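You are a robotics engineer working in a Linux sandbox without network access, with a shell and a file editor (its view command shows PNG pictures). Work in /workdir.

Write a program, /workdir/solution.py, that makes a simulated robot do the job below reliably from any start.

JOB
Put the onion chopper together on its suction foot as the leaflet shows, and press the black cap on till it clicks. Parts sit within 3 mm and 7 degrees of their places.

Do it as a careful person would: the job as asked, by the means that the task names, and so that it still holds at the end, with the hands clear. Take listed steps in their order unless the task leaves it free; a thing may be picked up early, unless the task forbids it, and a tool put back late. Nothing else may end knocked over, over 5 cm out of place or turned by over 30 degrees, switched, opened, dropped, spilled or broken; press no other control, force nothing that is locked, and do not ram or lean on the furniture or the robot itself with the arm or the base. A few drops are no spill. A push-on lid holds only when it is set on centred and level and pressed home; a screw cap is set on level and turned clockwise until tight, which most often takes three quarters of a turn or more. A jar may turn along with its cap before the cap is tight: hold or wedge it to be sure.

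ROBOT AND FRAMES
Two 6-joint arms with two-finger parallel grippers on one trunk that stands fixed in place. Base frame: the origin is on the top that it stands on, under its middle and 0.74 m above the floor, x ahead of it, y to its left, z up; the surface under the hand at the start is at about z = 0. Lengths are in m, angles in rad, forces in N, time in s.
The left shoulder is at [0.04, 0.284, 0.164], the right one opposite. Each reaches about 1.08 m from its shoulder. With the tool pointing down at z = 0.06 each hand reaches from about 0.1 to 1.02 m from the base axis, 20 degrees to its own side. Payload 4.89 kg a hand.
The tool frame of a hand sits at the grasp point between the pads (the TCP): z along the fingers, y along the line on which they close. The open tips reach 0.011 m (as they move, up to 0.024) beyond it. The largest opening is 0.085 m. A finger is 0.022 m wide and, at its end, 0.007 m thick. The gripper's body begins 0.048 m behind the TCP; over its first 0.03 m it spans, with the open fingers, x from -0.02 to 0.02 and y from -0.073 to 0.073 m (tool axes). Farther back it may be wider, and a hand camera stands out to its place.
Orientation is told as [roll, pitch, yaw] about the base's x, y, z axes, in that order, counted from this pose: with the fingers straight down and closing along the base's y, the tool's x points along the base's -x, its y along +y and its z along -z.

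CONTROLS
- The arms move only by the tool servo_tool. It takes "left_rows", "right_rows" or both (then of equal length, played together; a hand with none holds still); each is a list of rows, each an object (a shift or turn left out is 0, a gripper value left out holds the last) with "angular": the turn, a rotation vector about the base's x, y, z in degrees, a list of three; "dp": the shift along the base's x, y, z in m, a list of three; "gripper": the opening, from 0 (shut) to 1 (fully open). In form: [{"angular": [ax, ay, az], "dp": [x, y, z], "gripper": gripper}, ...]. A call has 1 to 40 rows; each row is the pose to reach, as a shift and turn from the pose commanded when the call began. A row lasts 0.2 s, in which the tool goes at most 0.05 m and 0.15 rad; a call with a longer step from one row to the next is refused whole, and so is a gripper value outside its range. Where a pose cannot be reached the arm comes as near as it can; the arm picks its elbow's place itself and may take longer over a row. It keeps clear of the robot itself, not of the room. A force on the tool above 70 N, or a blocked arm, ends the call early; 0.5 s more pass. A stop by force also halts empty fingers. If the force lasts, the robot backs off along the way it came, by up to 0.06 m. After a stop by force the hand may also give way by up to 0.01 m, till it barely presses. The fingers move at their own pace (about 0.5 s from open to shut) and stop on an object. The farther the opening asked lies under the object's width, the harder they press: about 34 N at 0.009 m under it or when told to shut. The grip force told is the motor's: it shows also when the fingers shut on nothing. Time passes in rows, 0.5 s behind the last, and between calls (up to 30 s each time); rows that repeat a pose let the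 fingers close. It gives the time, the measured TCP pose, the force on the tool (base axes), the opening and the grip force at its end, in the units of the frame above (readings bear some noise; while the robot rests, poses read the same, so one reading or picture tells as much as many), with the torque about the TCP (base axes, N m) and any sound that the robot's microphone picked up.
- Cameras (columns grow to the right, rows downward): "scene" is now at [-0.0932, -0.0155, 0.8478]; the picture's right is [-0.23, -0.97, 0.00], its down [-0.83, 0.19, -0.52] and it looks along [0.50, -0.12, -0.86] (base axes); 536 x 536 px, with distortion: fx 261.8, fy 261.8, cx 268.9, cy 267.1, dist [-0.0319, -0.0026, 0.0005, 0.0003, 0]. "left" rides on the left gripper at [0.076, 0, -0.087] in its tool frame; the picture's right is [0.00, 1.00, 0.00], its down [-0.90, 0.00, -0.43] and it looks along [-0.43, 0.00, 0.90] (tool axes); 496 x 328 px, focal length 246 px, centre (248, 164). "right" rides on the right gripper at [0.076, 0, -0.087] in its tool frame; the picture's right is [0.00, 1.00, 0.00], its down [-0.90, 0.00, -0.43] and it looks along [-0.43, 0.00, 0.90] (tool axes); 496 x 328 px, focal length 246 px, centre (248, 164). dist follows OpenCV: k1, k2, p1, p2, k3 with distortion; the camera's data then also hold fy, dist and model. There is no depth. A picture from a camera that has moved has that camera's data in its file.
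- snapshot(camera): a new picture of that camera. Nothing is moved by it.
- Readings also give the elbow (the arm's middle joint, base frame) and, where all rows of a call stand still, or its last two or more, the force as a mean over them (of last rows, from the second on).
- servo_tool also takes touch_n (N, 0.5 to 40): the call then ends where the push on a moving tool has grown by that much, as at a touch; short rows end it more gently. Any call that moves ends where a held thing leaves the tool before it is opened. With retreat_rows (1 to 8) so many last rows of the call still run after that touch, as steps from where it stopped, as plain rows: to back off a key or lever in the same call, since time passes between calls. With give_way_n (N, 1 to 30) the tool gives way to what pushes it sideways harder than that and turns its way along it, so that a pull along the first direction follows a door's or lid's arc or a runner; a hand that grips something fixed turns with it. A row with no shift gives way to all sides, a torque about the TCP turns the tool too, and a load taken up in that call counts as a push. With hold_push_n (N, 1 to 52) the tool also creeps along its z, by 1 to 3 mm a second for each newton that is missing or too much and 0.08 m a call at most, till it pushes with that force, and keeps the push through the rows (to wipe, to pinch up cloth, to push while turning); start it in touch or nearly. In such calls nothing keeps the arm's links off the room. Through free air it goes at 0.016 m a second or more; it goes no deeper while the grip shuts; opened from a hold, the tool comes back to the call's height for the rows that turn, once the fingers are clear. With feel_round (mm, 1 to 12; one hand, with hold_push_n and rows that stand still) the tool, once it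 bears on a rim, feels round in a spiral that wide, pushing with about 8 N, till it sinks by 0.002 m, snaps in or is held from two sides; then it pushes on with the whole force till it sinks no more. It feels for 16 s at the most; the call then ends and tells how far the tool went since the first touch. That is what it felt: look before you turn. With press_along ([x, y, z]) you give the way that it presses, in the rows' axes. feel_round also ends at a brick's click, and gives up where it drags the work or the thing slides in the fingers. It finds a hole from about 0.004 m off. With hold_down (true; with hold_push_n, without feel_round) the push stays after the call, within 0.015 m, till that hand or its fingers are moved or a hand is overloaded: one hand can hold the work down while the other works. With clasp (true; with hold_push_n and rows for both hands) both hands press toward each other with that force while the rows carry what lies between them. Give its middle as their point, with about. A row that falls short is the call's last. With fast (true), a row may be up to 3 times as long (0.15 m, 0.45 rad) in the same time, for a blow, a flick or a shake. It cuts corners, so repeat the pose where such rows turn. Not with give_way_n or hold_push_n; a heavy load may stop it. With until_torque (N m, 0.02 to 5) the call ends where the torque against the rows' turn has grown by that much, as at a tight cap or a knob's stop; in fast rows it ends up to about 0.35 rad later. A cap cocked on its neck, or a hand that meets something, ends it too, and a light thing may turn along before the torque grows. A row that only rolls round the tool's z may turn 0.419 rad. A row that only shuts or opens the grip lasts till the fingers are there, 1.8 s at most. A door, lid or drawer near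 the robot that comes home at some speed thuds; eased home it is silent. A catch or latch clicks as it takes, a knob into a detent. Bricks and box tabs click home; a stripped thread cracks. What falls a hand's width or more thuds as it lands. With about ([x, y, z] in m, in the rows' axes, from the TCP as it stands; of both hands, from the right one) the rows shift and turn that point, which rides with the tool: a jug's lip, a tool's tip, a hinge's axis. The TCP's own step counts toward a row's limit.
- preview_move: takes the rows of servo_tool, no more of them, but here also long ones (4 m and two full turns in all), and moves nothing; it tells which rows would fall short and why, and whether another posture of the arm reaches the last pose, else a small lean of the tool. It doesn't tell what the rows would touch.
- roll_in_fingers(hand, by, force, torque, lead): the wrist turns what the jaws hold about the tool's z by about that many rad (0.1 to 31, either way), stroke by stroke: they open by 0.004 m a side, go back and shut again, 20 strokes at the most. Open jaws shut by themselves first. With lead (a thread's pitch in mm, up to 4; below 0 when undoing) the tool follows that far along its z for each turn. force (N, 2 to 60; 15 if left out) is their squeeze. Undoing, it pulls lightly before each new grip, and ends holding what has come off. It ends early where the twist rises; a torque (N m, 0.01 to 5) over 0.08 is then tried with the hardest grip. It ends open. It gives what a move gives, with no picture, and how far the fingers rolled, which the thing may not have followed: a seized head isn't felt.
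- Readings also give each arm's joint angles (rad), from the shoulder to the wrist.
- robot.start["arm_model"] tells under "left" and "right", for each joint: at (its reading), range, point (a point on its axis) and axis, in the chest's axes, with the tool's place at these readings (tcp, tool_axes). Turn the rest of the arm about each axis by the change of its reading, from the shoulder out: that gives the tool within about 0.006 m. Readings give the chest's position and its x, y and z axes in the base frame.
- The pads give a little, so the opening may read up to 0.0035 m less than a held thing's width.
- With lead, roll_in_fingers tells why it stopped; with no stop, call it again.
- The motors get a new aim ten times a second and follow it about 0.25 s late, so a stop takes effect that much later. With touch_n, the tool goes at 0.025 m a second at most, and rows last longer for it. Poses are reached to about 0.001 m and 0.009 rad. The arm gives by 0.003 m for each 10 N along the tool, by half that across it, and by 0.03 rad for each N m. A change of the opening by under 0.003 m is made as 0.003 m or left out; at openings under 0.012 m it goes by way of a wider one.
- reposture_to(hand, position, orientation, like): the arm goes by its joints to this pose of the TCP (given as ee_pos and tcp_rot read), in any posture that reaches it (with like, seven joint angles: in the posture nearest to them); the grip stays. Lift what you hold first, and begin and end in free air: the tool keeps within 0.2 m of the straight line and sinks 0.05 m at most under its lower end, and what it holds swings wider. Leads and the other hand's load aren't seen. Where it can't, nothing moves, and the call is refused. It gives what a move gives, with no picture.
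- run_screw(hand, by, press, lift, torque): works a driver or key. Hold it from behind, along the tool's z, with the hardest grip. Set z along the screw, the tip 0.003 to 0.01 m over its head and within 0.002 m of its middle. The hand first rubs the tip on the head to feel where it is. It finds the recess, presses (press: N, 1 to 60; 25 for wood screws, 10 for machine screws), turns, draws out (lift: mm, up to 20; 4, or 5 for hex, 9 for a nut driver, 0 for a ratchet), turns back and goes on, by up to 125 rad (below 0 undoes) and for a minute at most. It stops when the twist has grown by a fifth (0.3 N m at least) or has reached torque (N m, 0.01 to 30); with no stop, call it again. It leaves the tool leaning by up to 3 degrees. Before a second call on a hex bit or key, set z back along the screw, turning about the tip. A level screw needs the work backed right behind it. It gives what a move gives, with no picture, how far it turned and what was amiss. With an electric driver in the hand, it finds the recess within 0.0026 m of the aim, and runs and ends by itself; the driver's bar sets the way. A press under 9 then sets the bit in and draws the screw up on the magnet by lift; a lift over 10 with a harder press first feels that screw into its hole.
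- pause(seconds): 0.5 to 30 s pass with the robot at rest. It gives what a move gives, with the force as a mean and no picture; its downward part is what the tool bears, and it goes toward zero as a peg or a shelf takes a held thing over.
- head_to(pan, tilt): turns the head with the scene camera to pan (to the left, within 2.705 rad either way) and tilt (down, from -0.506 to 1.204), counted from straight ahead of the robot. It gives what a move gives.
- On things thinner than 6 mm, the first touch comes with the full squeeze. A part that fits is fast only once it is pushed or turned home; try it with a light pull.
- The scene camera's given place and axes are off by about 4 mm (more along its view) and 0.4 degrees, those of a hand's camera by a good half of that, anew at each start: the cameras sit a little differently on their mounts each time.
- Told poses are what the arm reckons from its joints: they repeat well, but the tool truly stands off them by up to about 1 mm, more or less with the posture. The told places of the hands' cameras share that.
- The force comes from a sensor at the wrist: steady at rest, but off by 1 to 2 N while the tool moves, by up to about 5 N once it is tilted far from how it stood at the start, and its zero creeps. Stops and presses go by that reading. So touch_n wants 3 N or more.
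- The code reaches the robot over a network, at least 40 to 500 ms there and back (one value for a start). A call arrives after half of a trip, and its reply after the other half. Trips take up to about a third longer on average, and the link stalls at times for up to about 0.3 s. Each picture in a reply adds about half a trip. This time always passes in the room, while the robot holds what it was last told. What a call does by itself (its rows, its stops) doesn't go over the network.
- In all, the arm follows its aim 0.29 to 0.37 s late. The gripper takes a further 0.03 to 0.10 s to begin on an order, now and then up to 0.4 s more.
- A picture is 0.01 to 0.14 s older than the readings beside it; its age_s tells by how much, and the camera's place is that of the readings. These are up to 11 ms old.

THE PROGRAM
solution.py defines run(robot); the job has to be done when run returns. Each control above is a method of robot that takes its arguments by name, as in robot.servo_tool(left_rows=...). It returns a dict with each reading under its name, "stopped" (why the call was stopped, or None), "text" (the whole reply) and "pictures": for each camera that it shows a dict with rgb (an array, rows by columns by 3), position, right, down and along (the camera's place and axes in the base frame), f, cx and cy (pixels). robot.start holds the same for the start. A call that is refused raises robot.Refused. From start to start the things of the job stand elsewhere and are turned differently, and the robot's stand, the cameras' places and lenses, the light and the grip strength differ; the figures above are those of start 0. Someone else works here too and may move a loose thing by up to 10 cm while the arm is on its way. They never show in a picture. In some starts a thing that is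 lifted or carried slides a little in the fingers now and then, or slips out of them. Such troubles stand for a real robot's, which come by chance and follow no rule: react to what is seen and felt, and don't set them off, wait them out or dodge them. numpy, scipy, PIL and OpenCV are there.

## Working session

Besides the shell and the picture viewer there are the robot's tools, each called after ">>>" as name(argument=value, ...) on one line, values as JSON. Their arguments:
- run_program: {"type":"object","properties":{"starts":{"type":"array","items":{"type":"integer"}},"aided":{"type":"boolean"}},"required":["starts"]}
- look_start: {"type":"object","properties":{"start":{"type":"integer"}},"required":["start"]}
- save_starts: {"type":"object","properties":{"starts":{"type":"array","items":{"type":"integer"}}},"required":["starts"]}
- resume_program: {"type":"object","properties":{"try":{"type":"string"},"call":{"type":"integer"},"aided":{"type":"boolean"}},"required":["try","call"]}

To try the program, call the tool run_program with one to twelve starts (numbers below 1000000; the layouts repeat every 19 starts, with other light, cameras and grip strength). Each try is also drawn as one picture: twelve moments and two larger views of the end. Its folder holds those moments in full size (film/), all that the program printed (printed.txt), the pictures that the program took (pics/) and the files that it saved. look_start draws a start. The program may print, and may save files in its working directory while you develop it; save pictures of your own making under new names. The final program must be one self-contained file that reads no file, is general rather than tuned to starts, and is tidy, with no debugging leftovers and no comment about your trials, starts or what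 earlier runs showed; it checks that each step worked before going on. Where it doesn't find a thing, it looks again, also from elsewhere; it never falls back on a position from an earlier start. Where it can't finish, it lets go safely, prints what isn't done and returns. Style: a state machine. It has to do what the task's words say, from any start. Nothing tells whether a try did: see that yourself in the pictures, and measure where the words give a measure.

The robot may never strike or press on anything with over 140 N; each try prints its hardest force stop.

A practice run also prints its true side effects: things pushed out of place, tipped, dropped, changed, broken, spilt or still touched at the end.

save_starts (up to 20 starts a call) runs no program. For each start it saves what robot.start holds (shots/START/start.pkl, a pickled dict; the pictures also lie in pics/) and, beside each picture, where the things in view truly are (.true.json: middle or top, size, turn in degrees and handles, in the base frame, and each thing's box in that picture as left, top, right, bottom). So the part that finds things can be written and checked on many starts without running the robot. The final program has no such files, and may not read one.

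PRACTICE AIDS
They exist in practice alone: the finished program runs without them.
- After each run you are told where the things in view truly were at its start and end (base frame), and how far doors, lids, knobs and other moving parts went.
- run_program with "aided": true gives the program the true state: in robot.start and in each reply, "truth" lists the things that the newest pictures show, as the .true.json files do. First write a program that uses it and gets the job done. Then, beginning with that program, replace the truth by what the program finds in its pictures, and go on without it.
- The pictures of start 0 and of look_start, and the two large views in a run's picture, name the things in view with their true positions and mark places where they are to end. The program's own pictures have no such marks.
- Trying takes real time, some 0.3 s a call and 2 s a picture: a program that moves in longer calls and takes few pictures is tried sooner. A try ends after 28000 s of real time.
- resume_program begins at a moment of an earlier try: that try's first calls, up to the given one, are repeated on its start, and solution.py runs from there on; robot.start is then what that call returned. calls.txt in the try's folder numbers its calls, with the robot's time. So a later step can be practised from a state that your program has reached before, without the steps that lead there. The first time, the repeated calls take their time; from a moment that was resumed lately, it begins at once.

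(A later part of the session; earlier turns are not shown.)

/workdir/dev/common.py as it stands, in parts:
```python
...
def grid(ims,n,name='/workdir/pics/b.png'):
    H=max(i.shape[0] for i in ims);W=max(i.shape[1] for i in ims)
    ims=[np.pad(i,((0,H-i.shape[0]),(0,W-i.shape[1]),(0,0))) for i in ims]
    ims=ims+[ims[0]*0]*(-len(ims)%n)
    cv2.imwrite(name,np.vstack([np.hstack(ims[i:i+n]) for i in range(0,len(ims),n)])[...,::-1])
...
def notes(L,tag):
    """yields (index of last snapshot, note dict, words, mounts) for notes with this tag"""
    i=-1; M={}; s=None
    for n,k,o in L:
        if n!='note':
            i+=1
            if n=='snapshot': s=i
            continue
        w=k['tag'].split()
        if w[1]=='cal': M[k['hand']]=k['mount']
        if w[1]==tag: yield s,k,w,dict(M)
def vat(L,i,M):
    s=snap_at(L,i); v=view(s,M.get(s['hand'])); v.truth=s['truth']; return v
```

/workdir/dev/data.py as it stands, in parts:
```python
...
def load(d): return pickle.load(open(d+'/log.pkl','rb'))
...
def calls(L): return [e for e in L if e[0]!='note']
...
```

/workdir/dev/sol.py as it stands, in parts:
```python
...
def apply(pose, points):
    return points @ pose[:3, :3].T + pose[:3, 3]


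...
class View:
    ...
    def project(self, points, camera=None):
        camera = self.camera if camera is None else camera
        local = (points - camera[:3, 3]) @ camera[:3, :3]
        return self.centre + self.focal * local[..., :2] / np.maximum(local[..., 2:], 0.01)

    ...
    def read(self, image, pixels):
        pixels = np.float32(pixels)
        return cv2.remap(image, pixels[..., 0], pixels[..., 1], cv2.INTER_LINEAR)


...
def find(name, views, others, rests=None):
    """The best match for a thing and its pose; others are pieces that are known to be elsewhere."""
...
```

>>> run_program(starts=[81,82,83,84,85,86,87,88,89,90], aided=true)

```text
start 81: the program ran to its end; ended at 1196 s after 480 calls; force stops 0; side effects: none; picture: runs/024_start81/film.png
truly, at the start (base frame, m): crank chopper bowl middle [0.412, 0.104, 0.04], turned -14.0 degrees; square spindle middle [0.302, 0.175, 0.062], turned 97.0 degrees; green paddle middle [0.157, 0.008, 0.01], turned 170.0 degrees; spacer ring middle [0.193, 0.137, 0.007], turned 82.0 degrees; orange paddle middle [0.483, 0.305, 0.01], turned -122.0 degrees; splash guard middle [0.48, -0.407, 0.007], turned 150.0 degrees; crank chopper lid middle [0.406, -0.226, 0.015], turned 51.0 degrees; crank middle [0.247, -0.367, 0.022], turned 61.0 degrees; spindle cap middle [0.247, -0.14, 0.008], turned 64.0 degrees; leaflet middle [0.677, -0.019, 0.133], turned -85.0 degrees
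truly, at the end (base frame, m): crank chopper bowl middle [0.371, -0.049, 0.056], turned -36.0 degrees; square spindle middle [0.371, -0.049, 0.082], turned -179.0 degrees; crank chopper lid middle [0.371, -0.048, 0.103], turned 71.0 degrees; crank middle [0.372, -0.079, 0.14], turned -89.0 degrees; spindle cap middle [0.371, -0.049, 0.143], turned 81.0 degrees
GRIP (green): the fingers did not shut to its width
CARRY (orange): it slipped out of the fingers
CARRY (crank): it slipped out of the fingers
CARRY (crank): it slipped out of the fingers
The chopper is together and the cap has clicked.

start 82: the program ran to its end; ended at 879 s after 356 calls; force stops 0; side effects: none; picture: runs/024_start82/film.png
truly, at the start (base frame, m): crank chopper bowl middle [0.145, 0.031, 0.04], turned 72.0 degrees; square spindle middle [0.415, 0.0, 0.062], turned 155.0 degrees; green paddle middle [0.243, 0.339, 0.01], turned -105.0 degrees; spacer ring middle [0.314, 0.211, 0.007], turned 0.0 degrees; orange paddle middle [0.578, 0.26, 0.01], turned 83.0 degrees; splash guard middle [0.483, -0.476, 0.007], turned -96.0 degrees; crank chopper lid middle [0.333, -0.205, 0.015], turned -57.0 degrees; spindle cap middle [0.306, -0.415, 0.008], turned 113.0 degrees; leaflet middle [0.636, -0.083, 0.133], turned -87.0 degrees
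truly, at the end (base frame, m): crank chopper bowl middle [0.32, -0.049, 0.056], turned 140.0 degrees; crank chopper lid middle [0.321, -0.049, 0.103], turned -32.0 degrees; crank middle [0.32, -0.08, 0.14], turned -90.0 degrees; spindle cap middle [0.32, -0.049, 0.143], turned 157.0 degrees
GRIP (orange): the fingers did not shut to its width
The chopper is together and the cap has clicked.

start 83: the program ran to its end; ended at 578 s after 269 calls; force stops 0; side effects: none; picture: runs/024_start83/film.png
truly, at the start (base frame, m): crank chopper bowl middle [0.448, 0.134, 0.04], turned -143.0 degrees; square spindle middle [0.183, 0.033, 0.062], turned -163.0 degrees; green paddle middle [0.272, 0.15, 0.01], turned -102.0 degrees; spacer ring middle [0.372, 0.405, 0.007], turned -87.0 degrees; orange paddle middle [0.419, 0.315, 0.01], turned 105.0 degrees; splash guard middle [0.619, -0.302, 0.007], turned 18.0 degrees; crank chopper lid middle [0.465, -0.219, 0.015], turned 79.0 degrees; crank middle [0.158, -0.145, 0.022], turned -155.0 degrees; spindle cap middle [0.328, -0.202, 0.008], turned -87.0 degrees; leaflet middle [0.678, 0.014, 0.133], turned -89.0 degrees
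truly, at the end (base frame, m): crank chopper bowl middle [0.371, -0.05, 0.056], turned -165.0 degrees; square spindle middle [0.371, -0.049, 0.082], turned 90.0 degrees; green paddle middle [0.371, -0.049, 0.036], turned -89.0 degrees; spacer ring middle [0.371, -0.05, 0.053], turned -153.0 degrees; orange paddle middle [0.371, -0.05, 0.07], turned 180.0 degrees; splash guard middle [0.37, -0.05, 0.087], turned 40.0 degrees; crank chopper lid middle [0.371, -0.05, 0.103], turned 103.0 degrees; crank middle [0.371, -0.08, 0.14], turned -90.0 degrees; spindle cap middle [0.371, -0.049, 0.143], turned -89.0 degrees
The chopper is together and the cap has clicked.

start 84: the program ran to its end; ended at 674 s after 279 calls; force stops 0; side effects: none; picture: runs/024_start84/film.png
truly, at the start (base frame, m): crank chopper bowl middle [0.217, 0.0, 0.04], turned 80.0 degrees; square spindle middle [0.474, -0.057, 0.062], turned -178.0 degrees; green paddle middle [0.26, 0.18, 0.01], turned -84.0 degrees; spacer ring middle [0.463, 0.059, 0.007], turned -166.0 degrees; orange paddle middle [0.373, 0.249, 0.01], turned -72.0 degrees; splash guard middle [0.33, -0.393, 0.007], turned 28.0 degrees; crank chopper lid middle [0.424, -0.204, 0.015], turned -72.0 degrees; crank middle [0.197, -0.331, 0.022], turned 15.0 degrees; spindle cap middle [0.298, -0.2, 0.008], turned 160.0 degrees; leaflet middle [0.626, -0.092, 0.133], turned -87.0 degrees
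truly, at the end (base frame, m): crank chopper bowl middle [0.371, -0.049, 0.056], turned 80.0 degrees; square spindle middle [0.371, -0.049, 0.082], turned 179.0 degrees; crank chopper lid middle [0.371, -0.049, 0.103], turned -51.0 degrees; crank middle [0.371, -0.08, 0.14], turned -91.0 degrees; spindle cap middle [0.371, -0.049, 0.143], turned 161.0 degrees
The chopper is together and the cap has clicked.

start 85: the program ran to its end; ended at 552 s after 280 calls; force stops 0; side effects: none; picture: runs/024_start85/film.png
truly, at the start (base frame, m): crank chopper bowl middle [0.371, 0.127, 0.04], turned 62.0 degrees; square spindle middle [0.247, 0.019, 0.062], turned 28.0 degrees; green paddle middle [0.237, 0.174, 0.01], turned 61.0 degrees; spacer ring middle [0.38, 0.288, 0.007], turned 16.0 degrees; orange paddle middle [0.273, 0.314, 0.01], turned 83.0 degrees; splash guard middle [0.379, -0.252, 0.007], turned 170.0 degrees; crank chopper lid middle [0.285, -0.407, 0.015], turned -70.0 degrees; crank middle [0.1, -0.142, 0.022], turned 13.0 degrees; spindle cap middle [0.179, -0.253, 0.008], turned 35.0 degrees; leaflet middle [0.673, -0.053, 0.133], turned -92.0 degrees
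truly, at the end (base frame, m): crank chopper bowl middle [0.371, -0.05, 0.056], turned 39.0 degrees; crank chopper lid middle [0.371, -0.051, 0.103], turned -48.0 degrees; crank middle [0.372, -0.081, 0.14], turned -88.0 degrees; spindle cap middle [0.371, -0.051, 0.143], turned 58.0 degrees
The chopper is together and the cap has clicked.

start 86: the program ran to its end; ended at 630 s after 272 calls; force stops 0; side effects: none; picture: runs/024_start86/film.png
truly, at the start (base frame, m): crank chopper bowl middle [0.457, 0.308, 0.04], turned 79.0 degrees; square spindle middle [0.016, 0.132, 0.062], turned -108.0 degrees; green paddle middle [0.343, 0.09, 0.01], turned 122.0 degrees; orange paddle middle [0.222, 0.169, 0.01], turned 130.0 degrees; splash guard middle [0.38, -0.253, 0.007], turned 0.0 degrees; crank chopper lid middle [0.189, -0.251, 0.015], turned 77.0 degrees; crank middle [0.275, -0.388, 0.022], turned -29.0 degrees; spindle cap middle [0.12, 0.016, 0.008], turned 146.0 degrees; leaflet middle [0.587, -0.049, 0.133], turned -90.0 degrees
truly, at the end (base frame, m): crank chopper bowl middle [0.271, -0.051, 0.056], turned 34.0 degrees; crank chopper lid middle [0.271, -0.052, 0.103], turned 100.0 degrees; crank middle [0.272, -0.083, 0.14], turned -90.0 degrees; spindle cap middle [0.271, -0.052, 0.143], turned -104.0 degrees
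The chopper is together and the cap has clicked.

start 87: the program ran to its end; ended at 677 s after 292 calls; force stops 0; side effects: none; picture: runs/024_start87/film.png
truly, at the start (base frame, m): crank chopper bowl middle [0.439, 0.133, 0.04], turned 98.0 degrees; square spindle middle [0.36, -0.176, 0.062], turned 177.0 degrees; green paddle middle [0.293, 0.148, 0.01], turned -137.0 degrees; spacer ring middle [0.372, 0.296, 0.007], turned -48.0 degrees; orange paddle middle [0.456, 0.347, 0.01], turned 98.0 degrees; splash guard middle [0.464, -0.254, 0.007], turned 84.0 degrees; crank chopper lid middle [0.134, -0.227, 0.015], turned -167.0 degrees; crank middle [0.338, -0.303, 0.022], turned 118.0 degrees; spindle cap middle [0.197, -0.392, 0.008], turned -136.0 degrees; leaflet middle [0.685, 0.051, 0.133], turned -87.0 degrees
truly, at the end (base frame, m): crank chopper bowl middle [0.37, -0.051, 0.056], turned 75.0 degrees; crank chopper lid middle [0.37, -0.051, 0.103], turned -150.0 degrees; crank middle [0.372, -0.082, 0.14], turned -88.0 degrees; spindle cap middle [0.37, -0.052, 0.143], turned -61.0 degrees
The chopper is together and the cap has clicked.

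start 88: the program ran to its end; ended at 780 s after 361 calls; force stops 0; side effects: none; picture: runs/024_start88/film.png
truly, at the start (base frame, m): crank chopper bowl middle [0.38, 0.125, 0.04], turned -102.0 degrees; square spindle middle [0.317, 0.343, 0.062], turned -171.0 degrees; green paddle middle [0.114, 0.271, 0.01], turned 30.0 degrees; spacer ring middle [0.274, 0.053, 0.007], turned 165.0 degrees; orange paddle middle [0.004, 0.108, 0.01], turned 134.0 degrees; splash guard middle [0.315, -0.443, 0.007], turned 90.0 degrees; crank chopper lid middle [0.368, -0.235, 0.015], turned 153.0 degrees; crank middle [0.193, -0.272, 0.022], turned 66.0 degrees; leaflet middle [0.608, -0.167, 0.133], turned -92.0 degrees
truly, at the end (base frame, m): crank chopper bowl middle [0.27, -0.1, 0.056], turned -124.0 degrees; crank chopper lid middle [0.27, -0.1, 0.103], turned -158.0 degrees; crank middle [0.27, -0.131, 0.14], turned -91.0 degrees; spindle cap middle [0.27, -0.1, 0.143], turned -58.0 degrees
CARRY (lid): it slipped out of the fingers
The chopper is together and the cap has clicked.

start 89: the program ran to its end; ended at 620 s after 292 calls; force stops 0; side effects: none; picture: runs/024_start89/film.png
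truly, at the start (base frame, m): crank chopper bowl middle [0.408, 0.143, 0.04], turned 180.0 degrees; square spindle middle [0.283, -0.066, 0.062], turned -147.0 degrees; green paddle middle [0.521, 0.262, 0.01], turned 61.0 degrees; spacer ring middle [0.229, 0.133, 0.007], turned 158.0 degrees; orange paddle middle [0.239, 0.202, 0.01], turned 21.0 degrees; splash guard middle [0.221, -0.224, 0.007], turned -57.0 degrees; crank chopper lid middle [0.433, -0.261, 0.015], turned -157.0 degrees; crank middle [0.286, 0.057, 0.022], turned 179.0 degrees; spindle cap middle [0.212, -0.102, 0.008], turned 157.0 degrees; leaflet middle [0.653, -0.092, 0.133], turned -83.0 degrees
truly, at the end (base frame, m): crank chopper bowl middle [0.371, -0.049, 0.056], turned 157.0 degrees; square spindle middle [0.371, -0.049, 0.082], turned 179.0 degrees; crank chopper lid middle [0.371, -0.049, 0.103], turned -114.0 degrees; crank middle [0.371, -0.08, 0.14], turned -90.0 degrees; spindle cap middle [0.371, -0.049, 0.143], turned 157.0 degrees
The chopper is together and the cap has clicked.

start 90: the program ran to its end; ended at 543 s after 268 calls; force stops 0; side effects: none; picture: runs/024_start90/film.png
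truly, at the start (base frame, m): crank chopper bowl middle [0.19, 0.143, 0.04], turned 124.0 degrees; square spindle middle [0.392, 0.253, 0.062], turned -9.0 degrees; green paddle middle [0.377, 0.147, 0.01], turned -52.0 degrees; spacer ring middle [0.311, 0.303, 0.007], turned -48.0 degrees; orange paddle middle [0.45, 0.381, 0.01], turned 37.0 degrees; splash guard middle [0.334, -0.508, 0.007], turned -38.0 degrees; crank chopper lid middle [0.382, -0.274, 0.015], turned 167.0 degrees; crank middle [0.24, -0.092, 0.022], turned -17.0 degrees; spindle cap middle [0.329, -0.156, 0.008], turned 140.0 degrees; leaflet middle [0.636, -0.117, 0.133], turned -78.0 degrees
truly, at the end (base frame, m): crank chopper bowl middle [0.371, -0.049, 0.056], turned 123.0 degrees; square spindle middle [0.371, -0.049, 0.082], turned 0.0 degrees; green paddle middle [0.371, -0.049, 0.036], turned -90.0 degrees; spacer ring middle [0.371, -0.049, 0.053], turned -88.0 degrees; orange paddle middle [0.371, -0.049, 0.07], turned -2.0 degrees; crank chopper lid middle [0.372, -0.049, 0.103], turned -150.0 degrees; crank middle [0.371, -0.079, 0.14], turned -90.0 degrees; spindle cap middle [0.371, -0.049, 0.143], turned 149.0 degrees
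The chopper is together and the cap has clicked.
```

```bash
cd /workdir; for r in 81 82; do grep -B8 -A22 'did not shut' runs/024_start$r/log.txt | cut -c1-150; echo ======; done; grep -h -c hold runs/024_*/log.txt | tr '\n' ' '; grep -h -E 'RAISED|unreachable|STOPPED' runs/024_*/log.txt | cut -c1-170
```

```text
 92 THREAD -> RELEASE short 0.64 cpu 0.1
 95 RELEASE -> CHECK cpu 0.0
101   fit spindle 0.96 [0.4 -0.9 -1.3 0.0 0.0 0.0]
101 CHECK -> APPROACH cpu 0.4
107 APPROACH -> AIM green right [0.156 0.010 0.029] lean 0.00 twist 1.92 55 True cpu 2.6
108   find green 1 0.74 [156.3 8.0 -0.0] 0.00
108   fit green 0.95 [-0.6 -0.4 0.0 0.0 0.0 0.2]
108 AIM -> GRIP cpu 0.1
113 GRIP RAISED Setback('the fingers did not shut to its width')
115 RECOVER -> SURVEY cpu 0.0
137   find lid 6 0.88 [405.2 -226.4 0.0] 0.00
137   find guard 6 0.78 [478.7 -407.6 0.0] 0.00
137   find green 6 0.77 [105.0 -35.8 -0.0] 0.00
137   find orange 6 0.74 [483.0 304.5 -0.0] 0.00
137   find spacer 6 0.64 [192.4 137.6 0.0] 0.00
137   find crank 6 0.72 [230.9 -393.1 0.0] 0.00
137   find cap 6 0.55 [246.3 -140.1 -0.0] 0.00
137 SURVEY -> INSPECT cpu 5.1
149   locate green 4 0.86 [105.2 -35.4 10.0] 0.00 true [105.0 -35.0 10.0] 0
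149 INSPECT -> APPROACH cpu 4.1
155 APPROACH -> AIM green right [0.109 -0.038 0.032] lean 0.30 twist 1.76 55 True cpu 2.6
156   find green 1 0.72 [103.9 -35.3 -0.0] 0.00
156   fit green 0.87 [-0.4 0.2 0.0 0.0 0.0 0.1]
156 AIM -> GRIP cpu 0.2
160 GRIP -> CARRY cpu 0.0
162 CARRY -> THREAD cpu 0.4
163   hold green 0.78 [-0.3 0.0 0.2 0.0 -0.2 0.2]
166 THREAD -> RELEASE short 39.85 cpu 0.3
169 RELEASE -> CHECK cpu 0.0
175   fit green 0.94 [-0.9 0.2 -0.8 0.0 0.0 2.8]
175   bestfit shaft 0.88 [-0.5 -1.1 0.0 0.0 0.0 1.2] 1.28 -178.00
======
145 RELEASE -> CHECK cpu 0.0
151   fit spacer 0.79 [-0.1 0.2 -1.1 0.0 0.0 0.0]
151   bestfit shaft 0.69 [-0.6 0.8 0.0 0.0 0.0 -1.1] 0.17 -179.00
151 CHECK -> APPROACH cpu 0.4
153 APPROACH -> AIM orange left [0.577 0.260 0.029] lean 0.00 twist 1.49 55 True cpu 0.4
154   find orange 1 0.60 [578.3 259.5 -0.0] 0.00
154   fit orange 0.88 [-0.5 0.2 0.0 0.0 0.0 0.1]
154 AIM -> GRIP cpu 0.2
159 GRIP RAISED Setback('the fingers did not shut to its width')
161 RECOVER -> SURVEY cpu 0.0
183   find lid 6 0.86 [331.1 -205.1 0.0] 0.00
183   find guard 6 0.84 [481.9 -475.6 0.0] 0.00
183   find orange 6 0.54 [514.7 254.5 20.0] 180.00
183   find crank 6 0.64 [110.7 -329.8 0.0] 0.00
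183   find cap 6 0.48 [304.1 -415.0 -0.0] 0.00
183 SURVEY -> INSPECT cpu 7.1
199   locate orange 4 0.73 [515.0 254.2 10.0] 0.00 true [515.0 255.0 10.0] 0
199 INSPECT -> APPROACH cpu 9.8
201 APPROACH -> AIM orange left [0.515 0.254 0.029] lean 0.00 twist -1.62 55 True cpu 1.4
202   find orange 1 0.52 [514.7 254.7 -0.0] 0.00
202   fit orange 0.89 [0.0 0.1 0.0 0.0 0.0 -1.1]
202 AIM -> GRIP cpu 0.2
206 GRIP -> CARRY cpu 0.0
208 CARRY -> THREAD cpu 0.9
209   hold orange 0.86 [-0.1 0.0 0.3 0.0 -0.3 -0.1]
212 THREAD -> RELEASE short 9.81 cpu 0.5
215 RELEASE -> CHECK cpu 0.0
221   fit orange 0.96 [-0.4 0.3 -1.4 0.0 0.0 -0.3]
221   bestfit shaft 0.75 [-0.6 0.2 0.0 0.0 0.0 0.1] 0.23 180.00
221 CHECK -> APPROACH cpu 0.6
227 APPROACH -> AIM guard right [0.482 -0.476 0.028] lean 0.00 twist 0.06 56 True cpu 3.3
======
9 10 9 9 9 9 10 9 10 9 113 GRIP RAISED Setback('the fingers did not shut to its width')
209   STOPPED stopped in row 9 (left hand): the held thing left the tool; the commanded pose is now the 
209 CARRY RAISED Setback('it slipped out of the fingers')
330   STOPPED stopped in row 9 (left hand): the held thing left the tool; the commanded pose is now the 
330 CARRY RAISED Setback('it slipped out of the fingers')
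355   unreachable right hand would fall short: row 16 (row 16: the arm would meet the robot's body; short by 0.023 m and 0.0 rad; no clear posture reaches the last pose
356   unreachable right hand would fall short: row 16 (row 16: the arm would meet the robot's body; short by 0.024 m and 0.0 rad; no clear posture reaches the last pose
360   unreachable right hand would fall short: row 17, 18 (row 17: the arm would meet the robot's body; short by 0.019 m and 0.0 rad; no clear posture reaches the last 
361   unreachable right hand would fall short: row 23, 24 (row 23: the arm would meet the robot's body; short by 0.018 m and 0.0 rad; no clear posture reaches the last 
388   STOPPED stopped in row 10 (left hand): the held thing left the tool; the commanded pose is now the
388 CARRY RAISED Setback('it slipped out of the fingers')
159 GRIP RAISED Setback('the fingers did not shut to its width')
271   unreachable left hand would fall short: row 23, 24, 25, 26, 27, 28 (row 23: the arm would meet the other arm; short by 0.011 m and 0.0 rad; no clear posture reach
272   unreachable left hand would fall short: row 23, 24, 25, 26, 27, 28 (row 23: the arm would meet the other arm; short by 0.011 m and 0.0 rad; no clear posture reach
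315   unreachable right hand would fall short: row 26, 27 (row 26: the arm would meet the robot's body; short by 0.015 m and 0.0 rad; no clear posture reaches the last 
316   unreachable right hand would fall short: row 30, 31 (row 30: the arm would meet the robot's body; short by 0.015 m and 0.0 rad; no clear posture reaches the last 
317   unreachable right hand would fall short: row 25, 26 (row 25: the arm would meet the robot's body; short by 0.015 m and 0.0 rad; no clear posture reaches the last 
318   unreachable right hand would fall short: row 29, 30 (row 29: the arm would meet the robot's body; short by 0.015 m and 0.0 rad; no clear posture reaches the last 
319   unreachable right hand would fall short: row 28, 29 (row 28: the arm would meet the robot's body; short by 0.015 m and 0.0 rad; no clear posture reaches the last 
320   unreachable right hand would fall short: row 32, 33 (row 32: the arm would meet the robot's body; short by 0.015 m and 0.0 rad; no clear posture reaches the last 
321   unreachable right hand would fall short: row 25, 26 (row 25: the arm would meet the robot's body; short by 0.015 m and 0.0 rad; no clear posture reaches the last 
322   unreachable right hand would fall short: row 29, 30 (row 29: the arm would meet the robot's body; short by 0.015 m and 0.0 rad; no clear posture reaches the last 
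323   unreachable right hand would fall short: row 31, 32 (row 31: the arm would meet the robot's body; short by 0.015 m and 0.0 rad; no clear posture reaches the last 
324   unreachable right hand would fall short: row 35, 36 (row 35: the arm would meet the robot's body; short by 0.015 m and 0.0 rad; no clear posture reaches the last 
325   unreachable right hand would fall short: row 25, 26 (row 25: the arm would meet the robot's body; short by 0.015 m and 0.0 rad; no clear posture reaches the last 
326   unreachable right hand would fall short: row 29, 30 (row 29: the arm would meet the robot's body; short by 0.015 m and 0.0 rad; no clear posture reaches the last 
327   unreachable right hand would fall short: row 31, 32 (row 31: the arm would meet the robot's body; short by 0.015 m and 0.0 rad; no clear posture reaches the last 
328   unreachable right hand would fall short: row 21, 22 (row 21: the arm would meet the robot's body; short by 0.015 m and 0.0 rad; no clear posture reaches the last 
329   unreachable right hand would fall short: row 25, 26 (row 25: the arm would meet the robot's body; short by 0.015 m and 0.0 rad; no clear posture reaches the last 
330   unreachable right hand would fall short: row 29, 30 (row 29: the arm would meet the robot's body; short by 0.015 m and 0.0 rad; no clear posture reaches the last 
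224   unreachable left hand would fall short: row 26, 28 (row 26: the arm would meet the other arm; short by 0.003 m and 0.0 rad; no clear posture reaches the last pose
225   unreachable left hand would fall short: row 20, 26, 28 (row 20: the arm would meet the other arm; short by 0.019 m and 0.0 rad; no clear posture reaches the last 
192   unreachable right hand would fall short: row 20, 21, 22, 23 (row 20: the arm would meet the robot's body; short by 0.032 m and 0.0 rad; no clear posture reaches t
193   unreachable right hand would fall short: row 27, 28, 29, 30 (row 27: the arm would meet the robot's body; short by 0.032 m and 0.0 rad; no clear posture reaches t
194   unreachable right hand would fall short: row 20, 21, 22, 23 (row 20: the arm would meet the robot's body; short by 0.029 m and 0.0 rad; no clear posture reaches t
195   unreachable right hand would fall short: row 27, 28, 29, 30 (row 27: the arm would meet the robot's body; short by 0.029 m and 0.0 rad; no clear posture reaches t
196   unreachable right hand would fall short: row 23, 24 (row 23: the arm would meet the robot's body; short by 0.023 m and 0.0 rad; no clear posture reaches the last 
197   unreachable right hand would fall short: row 30, 31 (row 30: the arm would meet the robot's body; short by 0.023 m and 0.0 rad; no clear posture reaches the last 
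198   unreachable right hand would fall short: row 22, 23 (row 22: the arm would meet the robot's body; short by 0.023 m and 0.0 rad; no clear posture reaches the last 
199   unreachable right hand would fall short: row 29, 30 (row 29: the arm would meet the robot's body; short by 0.023 m and 0.0 rad; no clear posture reaches the last 
200   unreachable right hand would fall short: row 26, 27 (row 26: the arm would meet the robot's body; short by 0.022 m and 0.0 rad; no clear posture reaches the last 
201   unreachable right hand would fall short: row 33, 34 (row 33: the arm would meet the robot's body; short by 0.022 m and 0.0 rad; no clear posture reaches the last 
202   unreachable right hand would fall short: row 22, 23 (row 22: the arm would meet the robot's body; short by 0.023 m and 0.0 rad; no clear posture reaches the last 
203   unreachable right hand would fall short: row 29, 30 (row 29: the arm would meet the robot's body; short by 0.023 m and 0.0 rad; no clear posture reaches the last 
204   unreachable right hand would fall short: row 28, 29 (row 28: the arm would meet the robot's body; short by 0.022 m and 0.0 rad; no clear posture reaches the last 
205   unreachable right hand would fall short: row 35, 36 (row 35: the arm would meet the robot's body; short by 0.022 m and 0.0 rad; no clear posture reaches the last 
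206   unreachable right hand would fall short: row 22, 23 (row 22: the arm would meet the robot's body; short by 0.023 m and 0.0 rad; no clear posture reaches the last 
207   unreachable right hand would fall short: row 29, 30 (row 29: the arm would meet the robot's body; short by 0.023 m and 0.0 rad; no clear posture reaches the last 
258   unreachable left hand would fall short: row 24, 25, 26, 27, 28, 29 (row 24: the arm would meet the other arm; short by 0.018 m and 0.0 rad; no clear posture reach
259   unreachable left hand would fall short: row 20, 21, 22, 23, 24, 25, 26, 27, 28, 29 (row 20: the arm would meet the other arm; short by 0.012 m and 0.0 rad; no cle
260   unreachable left hand would fall short: row 24, 25, 26, 27, 28, 29 (row 24: the arm would meet the other arm; short by 0.011 m and 0.0 rad; no clear posture reach
261   unreachable left hand would fall short: row 20, 21, 22, 23, 24, 25, 26, 27, 28, 29 (row 20: the arm would meet the other arm; short by 0.012 m and 0.0 rad; no cle
262   unreachable left hand would fall short: row 26, 27, 28, 29 (row 26: the arm would meet the robot's body; short by 0.026 m and 0.0 rad; no clear posture reaches th
263   unreachable left hand would fall short: row 20, 21, 22, 23, 24, 25, 26, 27, 28, 29 (row 20: the arm would meet the other arm; short by 0.012 m and 0.0 rad; no cle
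264   unreachable left hand would fall short: row 25, 26, 27, 28, 29 (row 25: the arm would meet the other arm; short by 0.005 m and 0.0 rad; no clear posture reaches t
265   unreachable left hand would fall short: row 21, 22, 25, 26, 27, 28, 29 (row 21: the arm would meet the other arm; short by 0.037 m and 0.0 rad; no clear posture r
105   unreachable right hand would fall short: row 23, 25, 27, 28 (row 23: the arm would meet the other arm; short by 0.012 m and 0.0 rad; no clear posture reaches the 
106   unreachable right hand would fall short: row 23, 25, 27, 28 (row 23: the arm would meet the other arm; short by 0.012 m and 0.0 rad; no clear posture reaches the 
107   unreachable right hand would fall short: row 23, 25, 27, 28 (row 23: the arm would meet the other arm; short by 0.012 m and 0.0 rad; no clear posture reaches the 
108   unreachable right hand would fall short: row 23, 25, 27, 28 (row 23: the arm would meet the other arm; short by 0.012 m and 0.0 rad; no clear posture reaches the 
109   unreachable right hand would fall short: row 23, 25, 27, 28 (row 23: the arm would meet the other arm; short by 0.007 m and 0.0 rad; no clear posture reaches the 
110   unreachable right hand would fall short: row 23, 25, 27, 28 (row 23: the arm would meet the other arm; short by 0.007 m and 0.0 rad; no clear posture reaches the 
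111   unreachable right hand would fall short: row 23, 25, 27, 28 (row 23: the arm would meet the other arm; short by 0.015 m and 0.0 rad; no clear posture reaches the 
112   unreachable right hand would fall short: row 23, 25, 27, 28 (row 23: the arm would meet the other arm; short by 0.015 m and 0.0 rad; no clear posture reaches the 
113   unreachable right hand would fall short: row 23, 25, 27, 28 (row 23: the arm would meet the other arm; short by 0.007 m and 0.0 rad; no clear posture reaches the 
114   unreachable right hand would fall short: row 23, 25, 27, 28 (row 23: the arm would meet the other arm; short by 0.007 m and 0.0 rad; no clear posture reaches the 
115   unreachable right hand would fall short: row 23, 25, 27, 28 (row 23: the arm would meet the other arm; short by 0.015 m and 0.0 rad; no clear posture reaches the 
116   unreachable right hand would fall short: row 23, 25, 27, 28 (row 23: the arm would meet the other arm; short by 0.015 m and 0.0 rad; no clear posture reaches the 
117   unreachable right hand would fall short: row 25, 27, 28 (row 25: the arm would meet the robot's body; short by 0.009 m and 0.0 rad; no clear posture reaches the l
118   unreachable right hand would fall short: row 25, 27, 28 (row 25: the arm would meet the robot's body; short by 0.009 m and 0.0 rad; no clear posture reaches the l
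119   unreachable right hand would fall short: row 23, 25, 27, 28 (row 23: the arm would meet the other arm; short by 0.015 m and 0.0 rad; no clear posture reaches the 
120   unreachable right hand would fall short: row 23, 25, 27, 28 (row 23: the arm would meet the other arm; short by 0.015 m and 0.0 rad; no clear posture reaches the 
121   unreachable right hand would fall short: row 25, 27, 28 (row 25: the arm would meet the robot's body; short by 0.009 m and 0.0 rad; no clear posture reaches the l
122   unreachable right hand would fall short: row 25, 27, 28 (row 25: the arm would meet the robot's body; short by 0.009 m and 0.0 rad; no clear posture reaches the l
123   unreachable right hand would fall short: row 23, 25, 27, 28 (row 23: the arm would meet the other arm; short by 0.015 m and 0.0 rad; no clear posture reaches the 
124   unreachable right hand would fall short: row 23, 25, 27, 28 (row 23: the arm would meet the other arm; short by 0.015 m and 0.0 rad; no clear posture reaches the 
125   unreachable right hand would fall short: row 19, 20, 21, 22, 23, 24, 25, 26, 27, 28 (row 19: the arm would meet the robot's body; short by 0.009 m and 0.0 rad; no
126   unreachable right hand would fall short: row 25, 27, 28 (row 25: the arm would meet the robot's body; short by 0.003 m and 0.0 rad; no clear posture reaches the l
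127   unreachable right hand would fall short: row 23, 25, 26, 27, 28 (row 23: the arm would meet the other arm; short by 0.015 m and 0.0 rad; no clear posture reaches 
128   unreachable right hand would fall short: row 23, 25, 26, 27, 28 (row 23: the arm would meet the other arm; short by 0.015 m and 0.0 rad; no clear posture reaches 
129   unreachable right hand would fall short: row 20, 21, 22, 23, 24, 25, 26, 27, 28, 29 (row 20: the arm would meet the robot's body; short by 0.017 m and 0.0 rad; no
130   unreachable right hand would fall short: row 25, 27, 28 (row 25: the arm would meet the robot's body; short by 0.003 m and 0.0 rad; no clear posture reaches the l
131   unreachable right hand would fall short: row 23, 25, 26, 27, 28 (row 23: the arm would meet the other arm; short by 0.015 m and 0.0 rad; no clear posture reaches 
132   unreachable right hand would fall short: row 23, 25, 26, 27, 28 (row 23: the arm would meet the other arm; short by 0.015 m and 0.0 rad; no clear posture reaches 
133   unreachable right hand would fall short: row 19, 20, 21, 22, 23, 24, 25, 26, 27, 28, 29 (row 19: the arm would meet the robot's body; short by 0.024 m and 0.0 rad
134   unreachable right hand would fall short: row 19, 20, 21, 22, 23, 24, 25, 26, 27, 28, 29 (row 19: the arm would meet the robot's body; short by 0.018 m and 0.0 rad
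135   unreachable right hand would fall short: row 19, 20, 21, 22, 23, 24, 25, 26, 27, 28, 29 (row 19: the arm would meet the robot's body; short by 0.03 m and 0.0 rad;
136   unreachable right hand would fall short: row 19, 20, 21, 22, 23, 24, 25, 26, 27, 28, 29 (row 19: the arm would meet the robot's body; short by 0.026 m and 0.0 rad
137   unreachable right hand would fall short: row 23, 25, 26, 27, 28 (row 23: the arm would meet the other arm; short by 0.015 m and 0.0 rad; no clear posture reaches 
138   unreachable right hand would fall short: row 23, 25, 26, 27, 28 (row 23: the arm would meet the other arm; short by 0.015 m and 0.0 rad; no clear posture reaches 
139   unreachable right hand would fall short: row 23, 25, 26, 27, 28 (row 23: the arm would meet the other arm; short by 0.015 m and 0.0 rad; no clear posture reaches 
140   unreachable right hand would fall short: row 23, 25, 26, 27, 28 (row 23: the arm would meet the other arm; short by 0.015 m and 0.0 rad; no clear posture reaches 
190   unreachable left hand would fall short: row 9 (row 9: the arm would meet the robot's body; short by 0.005 m and 0.017 rad; another posture of the arm reaches the 
198   unreachable left hand would fall short: row 9 (row 9: the arm would meet the robot's body; short by 0.013 m and 0.035 rad; another posture of the arm reaches the 
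246   STOPPED stopped in row 5 (right hand): the held thing left the tool; the commanded pose is now the
246 CARRY RAISED Setback('it slipped out of the fingers')
```

>>> run_program(starts=[91,92,93,94,95,96,97,98,99], aided=true)

```text
start 91: the program ran to its end; ended at 611 s after 267 calls; force stops 0; side effects: none; picture: runs/025_start91/film.png
truly, at the start (base frame, m): crank chopper bowl middle [0.48, 0.068, 0.04], turned 82.0 degrees; square spindle middle [0.238, 0.262, 0.062], turned -73.0 degrees; green paddle middle [0.246, 0.142, 0.01], turned 22.0 degrees; spacer ring middle [0.449, 0.175, 0.007], turned 161.0 degrees; orange paddle middle [0.478, 0.353, 0.01], turned -32.0 degrees; splash guard middle [0.128, -0.249, 0.007], turned -9.0 degrees; crank chopper lid middle [0.483, -0.234, 0.015], turned -174.0 degrees; crank middle [0.26, -0.135, 0.022], turned 45.0 degrees; spindle cap middle [0.502, -0.126, 0.008], turned -63.0 degrees; leaflet middle [0.687, -0.162, 0.133], turned -89.0 degrees
truly, at the end (base frame, m): crank chopper bowl middle [0.371, -0.05, 0.056], turned 59.0 degrees; square spindle middle [0.371, -0.049, 0.082], turned 180.0 degrees; splash guard middle [0.371, -0.049, 0.087], turned 10.0 degrees; crank chopper lid middle [0.371, -0.049, 0.103], turned -130.0 degrees; crank middle [0.371, -0.08, 0.14], turned -91.0 degrees; spindle cap middle [0.371, -0.049, 0.143], turned -35.0 degrees
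The chopper is together and the cap has clicked.

start 92: the program ran to its end; ended at 518 s after 260 calls; force stops 0; side effects: none; picture: runs/025_start92/film.png
truly, at the start (base frame, m): crank chopper bowl middle [0.417, 0.161, 0.04], turned -118.0 degrees; square spindle middle [0.169, 0.135, 0.062], turned 12.0 degrees; green paddle middle [0.378, 0.316, 0.01], turned -161.0 degrees; spacer ring middle [0.246, 0.205, 0.007], turned 124.0 degrees; orange paddle middle [0.562, 0.384, 0.01], turned -136.0 degrees; splash guard middle [0.408, -0.483, 0.007], turned -30.0 degrees; crank chopper lid middle [0.447, -0.129, 0.015], turned 0.0 degrees; crank middle [0.404, -0.319, 0.022], turned 84.0 degrees; spindle cap middle [0.305, -0.175, 0.008], turned -177.0 degrees; leaflet middle [0.701, 0.067, 0.133], turned -89.0 degrees
truly, at the end (base frame, m): crank chopper bowl middle [0.371, 0.0, 0.056], turned -141.0 degrees; square spindle middle [0.371, 0.0, 0.082], turned 88.0 degrees; green paddle middle [0.371, 0.0, 0.036], turned 87.0 degrees; spacer ring middle [0.371, 0.0, 0.053], turned 98.0 degrees; orange paddle middle [0.371, 0.0, 0.07], turned 177.0 degrees; splash guard middle [0.37, 0.0, 0.087], turned 33.0 degrees; crank chopper lid middle [0.371, 0.001, 0.103], turned 21.0 degrees; crank middle [0.37, -0.031, 0.14], turned -92.0 degrees; spindle cap middle [0.371, 0.0, 0.143], turned -158.0 degrees
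The chopper is together and the cap has clicked.

start 93: the program ran to its end; ended at 650 s after 291 calls; force stops 0; side effects: none; picture: runs/025_start93/film.png
truly, at the start (base frame, m): crank chopper bowl middle [0.416, -0.008, 0.04], turned 97.0 degrees; square spindle middle [0.188, 0.007, 0.062], turned 96.0 degrees; green paddle middle [0.355, 0.187, 0.01], turned -107.0 degrees; spacer ring middle [0.125, 0.012, 0.007], turned -84.0 degrees; orange paddle middle [0.106, 0.14, 0.01], turned 138.0 degrees; crank chopper lid middle [0.356, -0.424, 0.015], turned -9.0 degrees; crank middle [0.154, -0.216, 0.022], turned -31.0 degrees; spindle cap middle [0.445, -0.268, 0.008], turned -10.0 degrees; leaflet middle [0.651, -0.122, 0.133], turned -89.0 degrees
truly, at the end (base frame, m): crank chopper bowl middle [0.32, -0.2, 0.056], turned 74.0 degrees; square spindle middle [0.32, -0.2, 0.082], turned 91.0 degrees; crank chopper lid middle [0.32, -0.2, 0.103], turned 37.0 degrees; crank middle [0.321, -0.23, 0.14], turned -89.0 degrees; spindle cap middle [0.32, -0.2, 0.143], turned -5.0 degrees
The chopper is together and the cap has clicked.

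start 94: the program ran to its end; ended at 718 s after 316 calls; force stops 0; side effects: none; picture: runs/025_start94/film.png
truly, at the start (base frame, m): crank chopper bowl middle [0.435, 0.144, 0.04], turned 132.0 degrees; square spindle middle [0.362, 0.39, 0.062], turned -2.0 degrees; green paddle middle [0.279, 0.274, 0.01], turned 95.0 degrees; spacer ring middle [0.603, 0.32, 0.007], turned 124.0 degrees; orange paddle middle [0.125, -0.035, 0.01], turned -87.0 degrees; splash guard middle [0.407, -0.37, 0.007], turned -104.0 degrees; crank chopper lid middle [0.17, -0.264, 0.015], turned -140.0 degrees; crank middle [0.451, -0.233, 0.022], turned -35.0 degrees; spindle cap middle [0.288, -0.121, 0.008], turned -61.0 degrees; leaflet middle [0.654, -0.149, 0.133], turned -88.0 degrees
truly, at the end (base frame, m): crank chopper bowl middle [0.37, -0.05, 0.056], turned 109.0 degrees; square spindle middle [0.371, -0.05, 0.082], turned 1.0 degrees; splash guard middle [0.371, -0.049, 0.087], turned -35.0 degrees; crank chopper lid middle [0.371, -0.049, 0.103], turned -123.0 degrees; crank middle [0.371, -0.08, 0.14], turned -89.0 degrees; spindle cap middle [0.371, -0.05, 0.143], turned -37.0 degrees
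CARRY (lid): it slipped out of the fingers
The chopper is together and the cap has clicked.

start 95: the program ran to its end; ended at 629 s after 274 calls; force stops 0; side effects: none; picture: runs/025_start95/film.png
truly, at the start (base frame, m): crank chopper bowl middle [0.419, 0.071, 0.04], turned -106.0 degrees; square spindle middle [0.469, 0.315, 0.062], turned 71.0 degrees; green paddle middle [0.277, 0.166, 0.01], turned -116.0 degrees; spacer ring middle [0.432, 0.23, 0.007], turned 125.0 degrees; orange paddle middle [0.279, 0.045, 0.01], turned -51.0 degrees; splash guard middle [0.349, -0.417, 0.007], turned 165.0 degrees; crank chopper lid middle [0.189, -0.205, 0.015], turned -131.0 degrees; crank middle [0.253, -0.5, 0.022], turned 81.0 degrees; spindle cap middle [0.397, -0.042, 0.008], turned -56.0 degrees; leaflet middle [0.7, -0.231, 0.133], turned -91.0 degrees
truly, at the end (base frame, m): crank chopper bowl middle [0.37, -0.149, 0.056], turned -129.0 degrees; square spindle middle [0.37, -0.149, 0.082], turned -3.0 degrees; crank chopper lid middle [0.371, -0.149, 0.103], turned -112.0 degrees; crank middle [0.369, -0.18, 0.14], turned -92.0 degrees; spindle cap middle [0.37, -0.149, 0.143], turned 54.0 degrees
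The chopper is together and the cap has clicked.

start 96: the program ran to its end; ended at 606 s after 277 calls; force stops 0; side effects: none; picture: runs/025_start96/film.png
truly, at the start (base frame, m): crank chopper bowl middle [0.399, 0.073, 0.04], turned -114.0 degrees; square spindle middle [0.52, 0.082, 0.062], turned 107.0 degrees; green paddle middle [0.439, 0.333, 0.01], turned -122.0 degrees; spacer ring middle [0.226, 0.234, 0.007], turned 93.0 degrees; orange paddle middle [0.383, 0.245, 0.01], turned -179.0 degrees; splash guard middle [0.428, -0.525, 0.007], turned 34.0 degrees; crank chopper lid middle [0.445, -0.242, 0.015], turned 110.0 degrees; crank middle [0.134, -0.267, 0.022], turned -29.0 degrees; spindle cap middle [0.204, -0.14, 0.008], turned -12.0 degrees; leaflet middle [0.672, -0.002, 0.133], turned -95.0 degrees
truly, at the end (base frame, m): crank chopper bowl middle [0.371, -0.1, 0.056], turned -138.0 degrees; square spindle middle [0.371, -0.1, 0.082], turned 0.0 degrees; crank chopper lid middle [0.371, -0.1, 0.103], turned 133.0 degrees; crank middle [0.371, -0.131, 0.14], turned -90.0 degrees; spindle cap middle [0.371, -0.1, 0.143], turned -39.0 degrees
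The chopper is together and the cap has clicked.

start 97: the program ran to its end; ended at 667 s after 278 calls; force stops 0; side effects: none; picture: runs/025_start97/film.png
truly, at the start (base frame, m): crank chopper bowl middle [0.299, 0.13, 0.04], turned 9.0 degrees; square spindle middle [0.17, -0.039, 0.062], turned 112.0 degrees; green paddle middle [0.158, 0.043, 0.01], turned -156.0 degrees; spacer ring middle [0.399, 0.011, 0.007], turned 146.0 degrees; orange paddle middle [0.197, 0.319, 0.01], turned -90.0 degrees; crank chopper lid middle [0.366, -0.377, 0.015], turned -78.0 degrees; crank middle [0.163, -0.234, 0.022], turned 29.0 degrees; spindle cap middle [0.286, -0.044, 0.008], turned 14.0 degrees; leaflet middle [0.605, -0.132, 0.133], turned -92.0 degrees
truly, at the end (base frame, m): crank chopper bowl middle [0.27, -0.151, 0.056], turned -36.0 degrees; crank chopper lid middle [0.271, -0.151, 0.103], turned -32.0 degrees; crank middle [0.271, -0.182, 0.14], turned -89.0 degrees; spindle cap middle [0.271, -0.151, 0.143], turned 41.0 degrees
The chopper is together and the cap has clicked.

start 98: the program ran to its end; ended at 859 s after 326 calls; force stops 0; side effects: none; picture: runs/025_start98/film.png
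truly, at the start (base frame, m): crank chopper bowl middle [0.459, 0.011, 0.04], turned -145.0 degrees; square spindle middle [0.379, -0.323, 0.062], turned 9.0 degrees; green paddle middle [0.268, -0.047, 0.01], turned 180.0 degrees; spacer ring middle [0.514, 0.189, 0.007], turned 127.0 degrees; orange paddle middle [0.367, 0.183, 0.01], turned -143.0 degrees; splash guard middle [0.421, -0.581, 0.007], turned 47.0 degrees; crank chopper lid middle [0.225, -0.242, 0.015], turned -142.0 degrees; spindle cap middle [0.269, -0.409, 0.008], turned 76.0 degrees; leaflet middle [0.691, -0.024, 0.133], turned -89.0 degrees
truly, at the end (base frame, m): crank chopper bowl middle [0.371, -0.15, 0.056], turned -167.0 degrees; crank chopper lid middle [0.371, -0.151, 0.103], turned -121.0 degrees; crank middle [0.371, -0.181, 0.14], turned -89.0 degrees; spindle cap middle [0.371, -0.151, 0.143], turned 108.0 degrees
SET_DOWN (crank): it slipped out of the fingers
The chopper is together and the cap has clicked.

start 99: the program ran to its end; ended at 589 s after 271 calls; force stops 0; side effects: none; picture: runs/025_start99/film.png
truly, at the start (base frame, m): crank chopper bowl middle [0.507, 0.222, 0.04], turned -96.0 degrees; square spindle middle [0.499, 0.336, 0.062], turned -65.0 degrees; green paddle middle [0.196, 0.139, 0.01], turned -50.0 degrees; spacer ring middle [0.285, 0.054, 0.007], turned -23.0 degrees; orange paddle middle [0.318, 0.284, 0.01], turned 133.0 degrees; splash guard middle [0.419, -0.389, 0.007], turned -172.0 degrees; crank chopper lid middle [0.372, -0.2, 0.015], turned 92.0 degrees; crank middle [0.163, -0.24, 0.022], turned 37.0 degrees; spindle cap middle [0.202, -0.062, 0.008], turned 23.0 degrees; leaflet middle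 [0.623, -0.175, 0.133], turned -87.0 degrees
truly, at the end (base frame, m): crank chopper bowl middle [0.37, -0.05, 0.056], turned -141.0 degrees; square spindle middle [0.37, -0.05, 0.082], turned -92.0 degrees; crank chopper lid middle [0.371, -0.049, 0.103], turned 114.0 degrees; crank middle [0.37, -0.08, 0.14], turned -91.0 degrees; spindle cap middle [0.37, -0.05, 0.143], turned 22.0 degrees
The chopper is together and the cap has clicked.
```

```bash
cd /workdir/dev; cat > t23.py <<'E'
from common import *
ims=[]
for d in sorted(glob.glob('/workdir/runs/024_*')+glob.glob('/workdir/runs/025_*')):
    L=load(d); C=calls(L)
    idx=[j for j in range(len(C)) if C[j][0]=='snapshot'][:6]
    V=[vat(L,j,{}) for j in idx]
    s,p=find('leaflet',V,[])
    W,H=420,307
    u,w=np.meshgrid(np.linspace(1,-1,W),np.linspace(1,0,H))
    pts=np.dstack([-0.096+0.154*w,0.21*u,0.266*w])
    acc=np.zeros((H,W,3),np.float32); got=np.zeros((H,W),bool)
    def q(v):
        px=v.project(apply(p,pts)); ok=(v.read(np.float32(v.clear),px)>0.99); return ok,px
    for v in sorted(V,key=lambda v:-q(v)[0].sum()):
        ok,px=q(v); m=ok&~got; acc[m]=v.read(v.rgb,px)[m]; got|=ok
    im=np.uint8(np.clip(acc*200/np.percentile(acc[got],90),0,255)); cv2.putText(im,d[-2:],(5,20),0,0.7,(255,0,255),2); ims.append(im)
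grid(ims,5)
E
python3 t23.py
```

```text
(no output)
```

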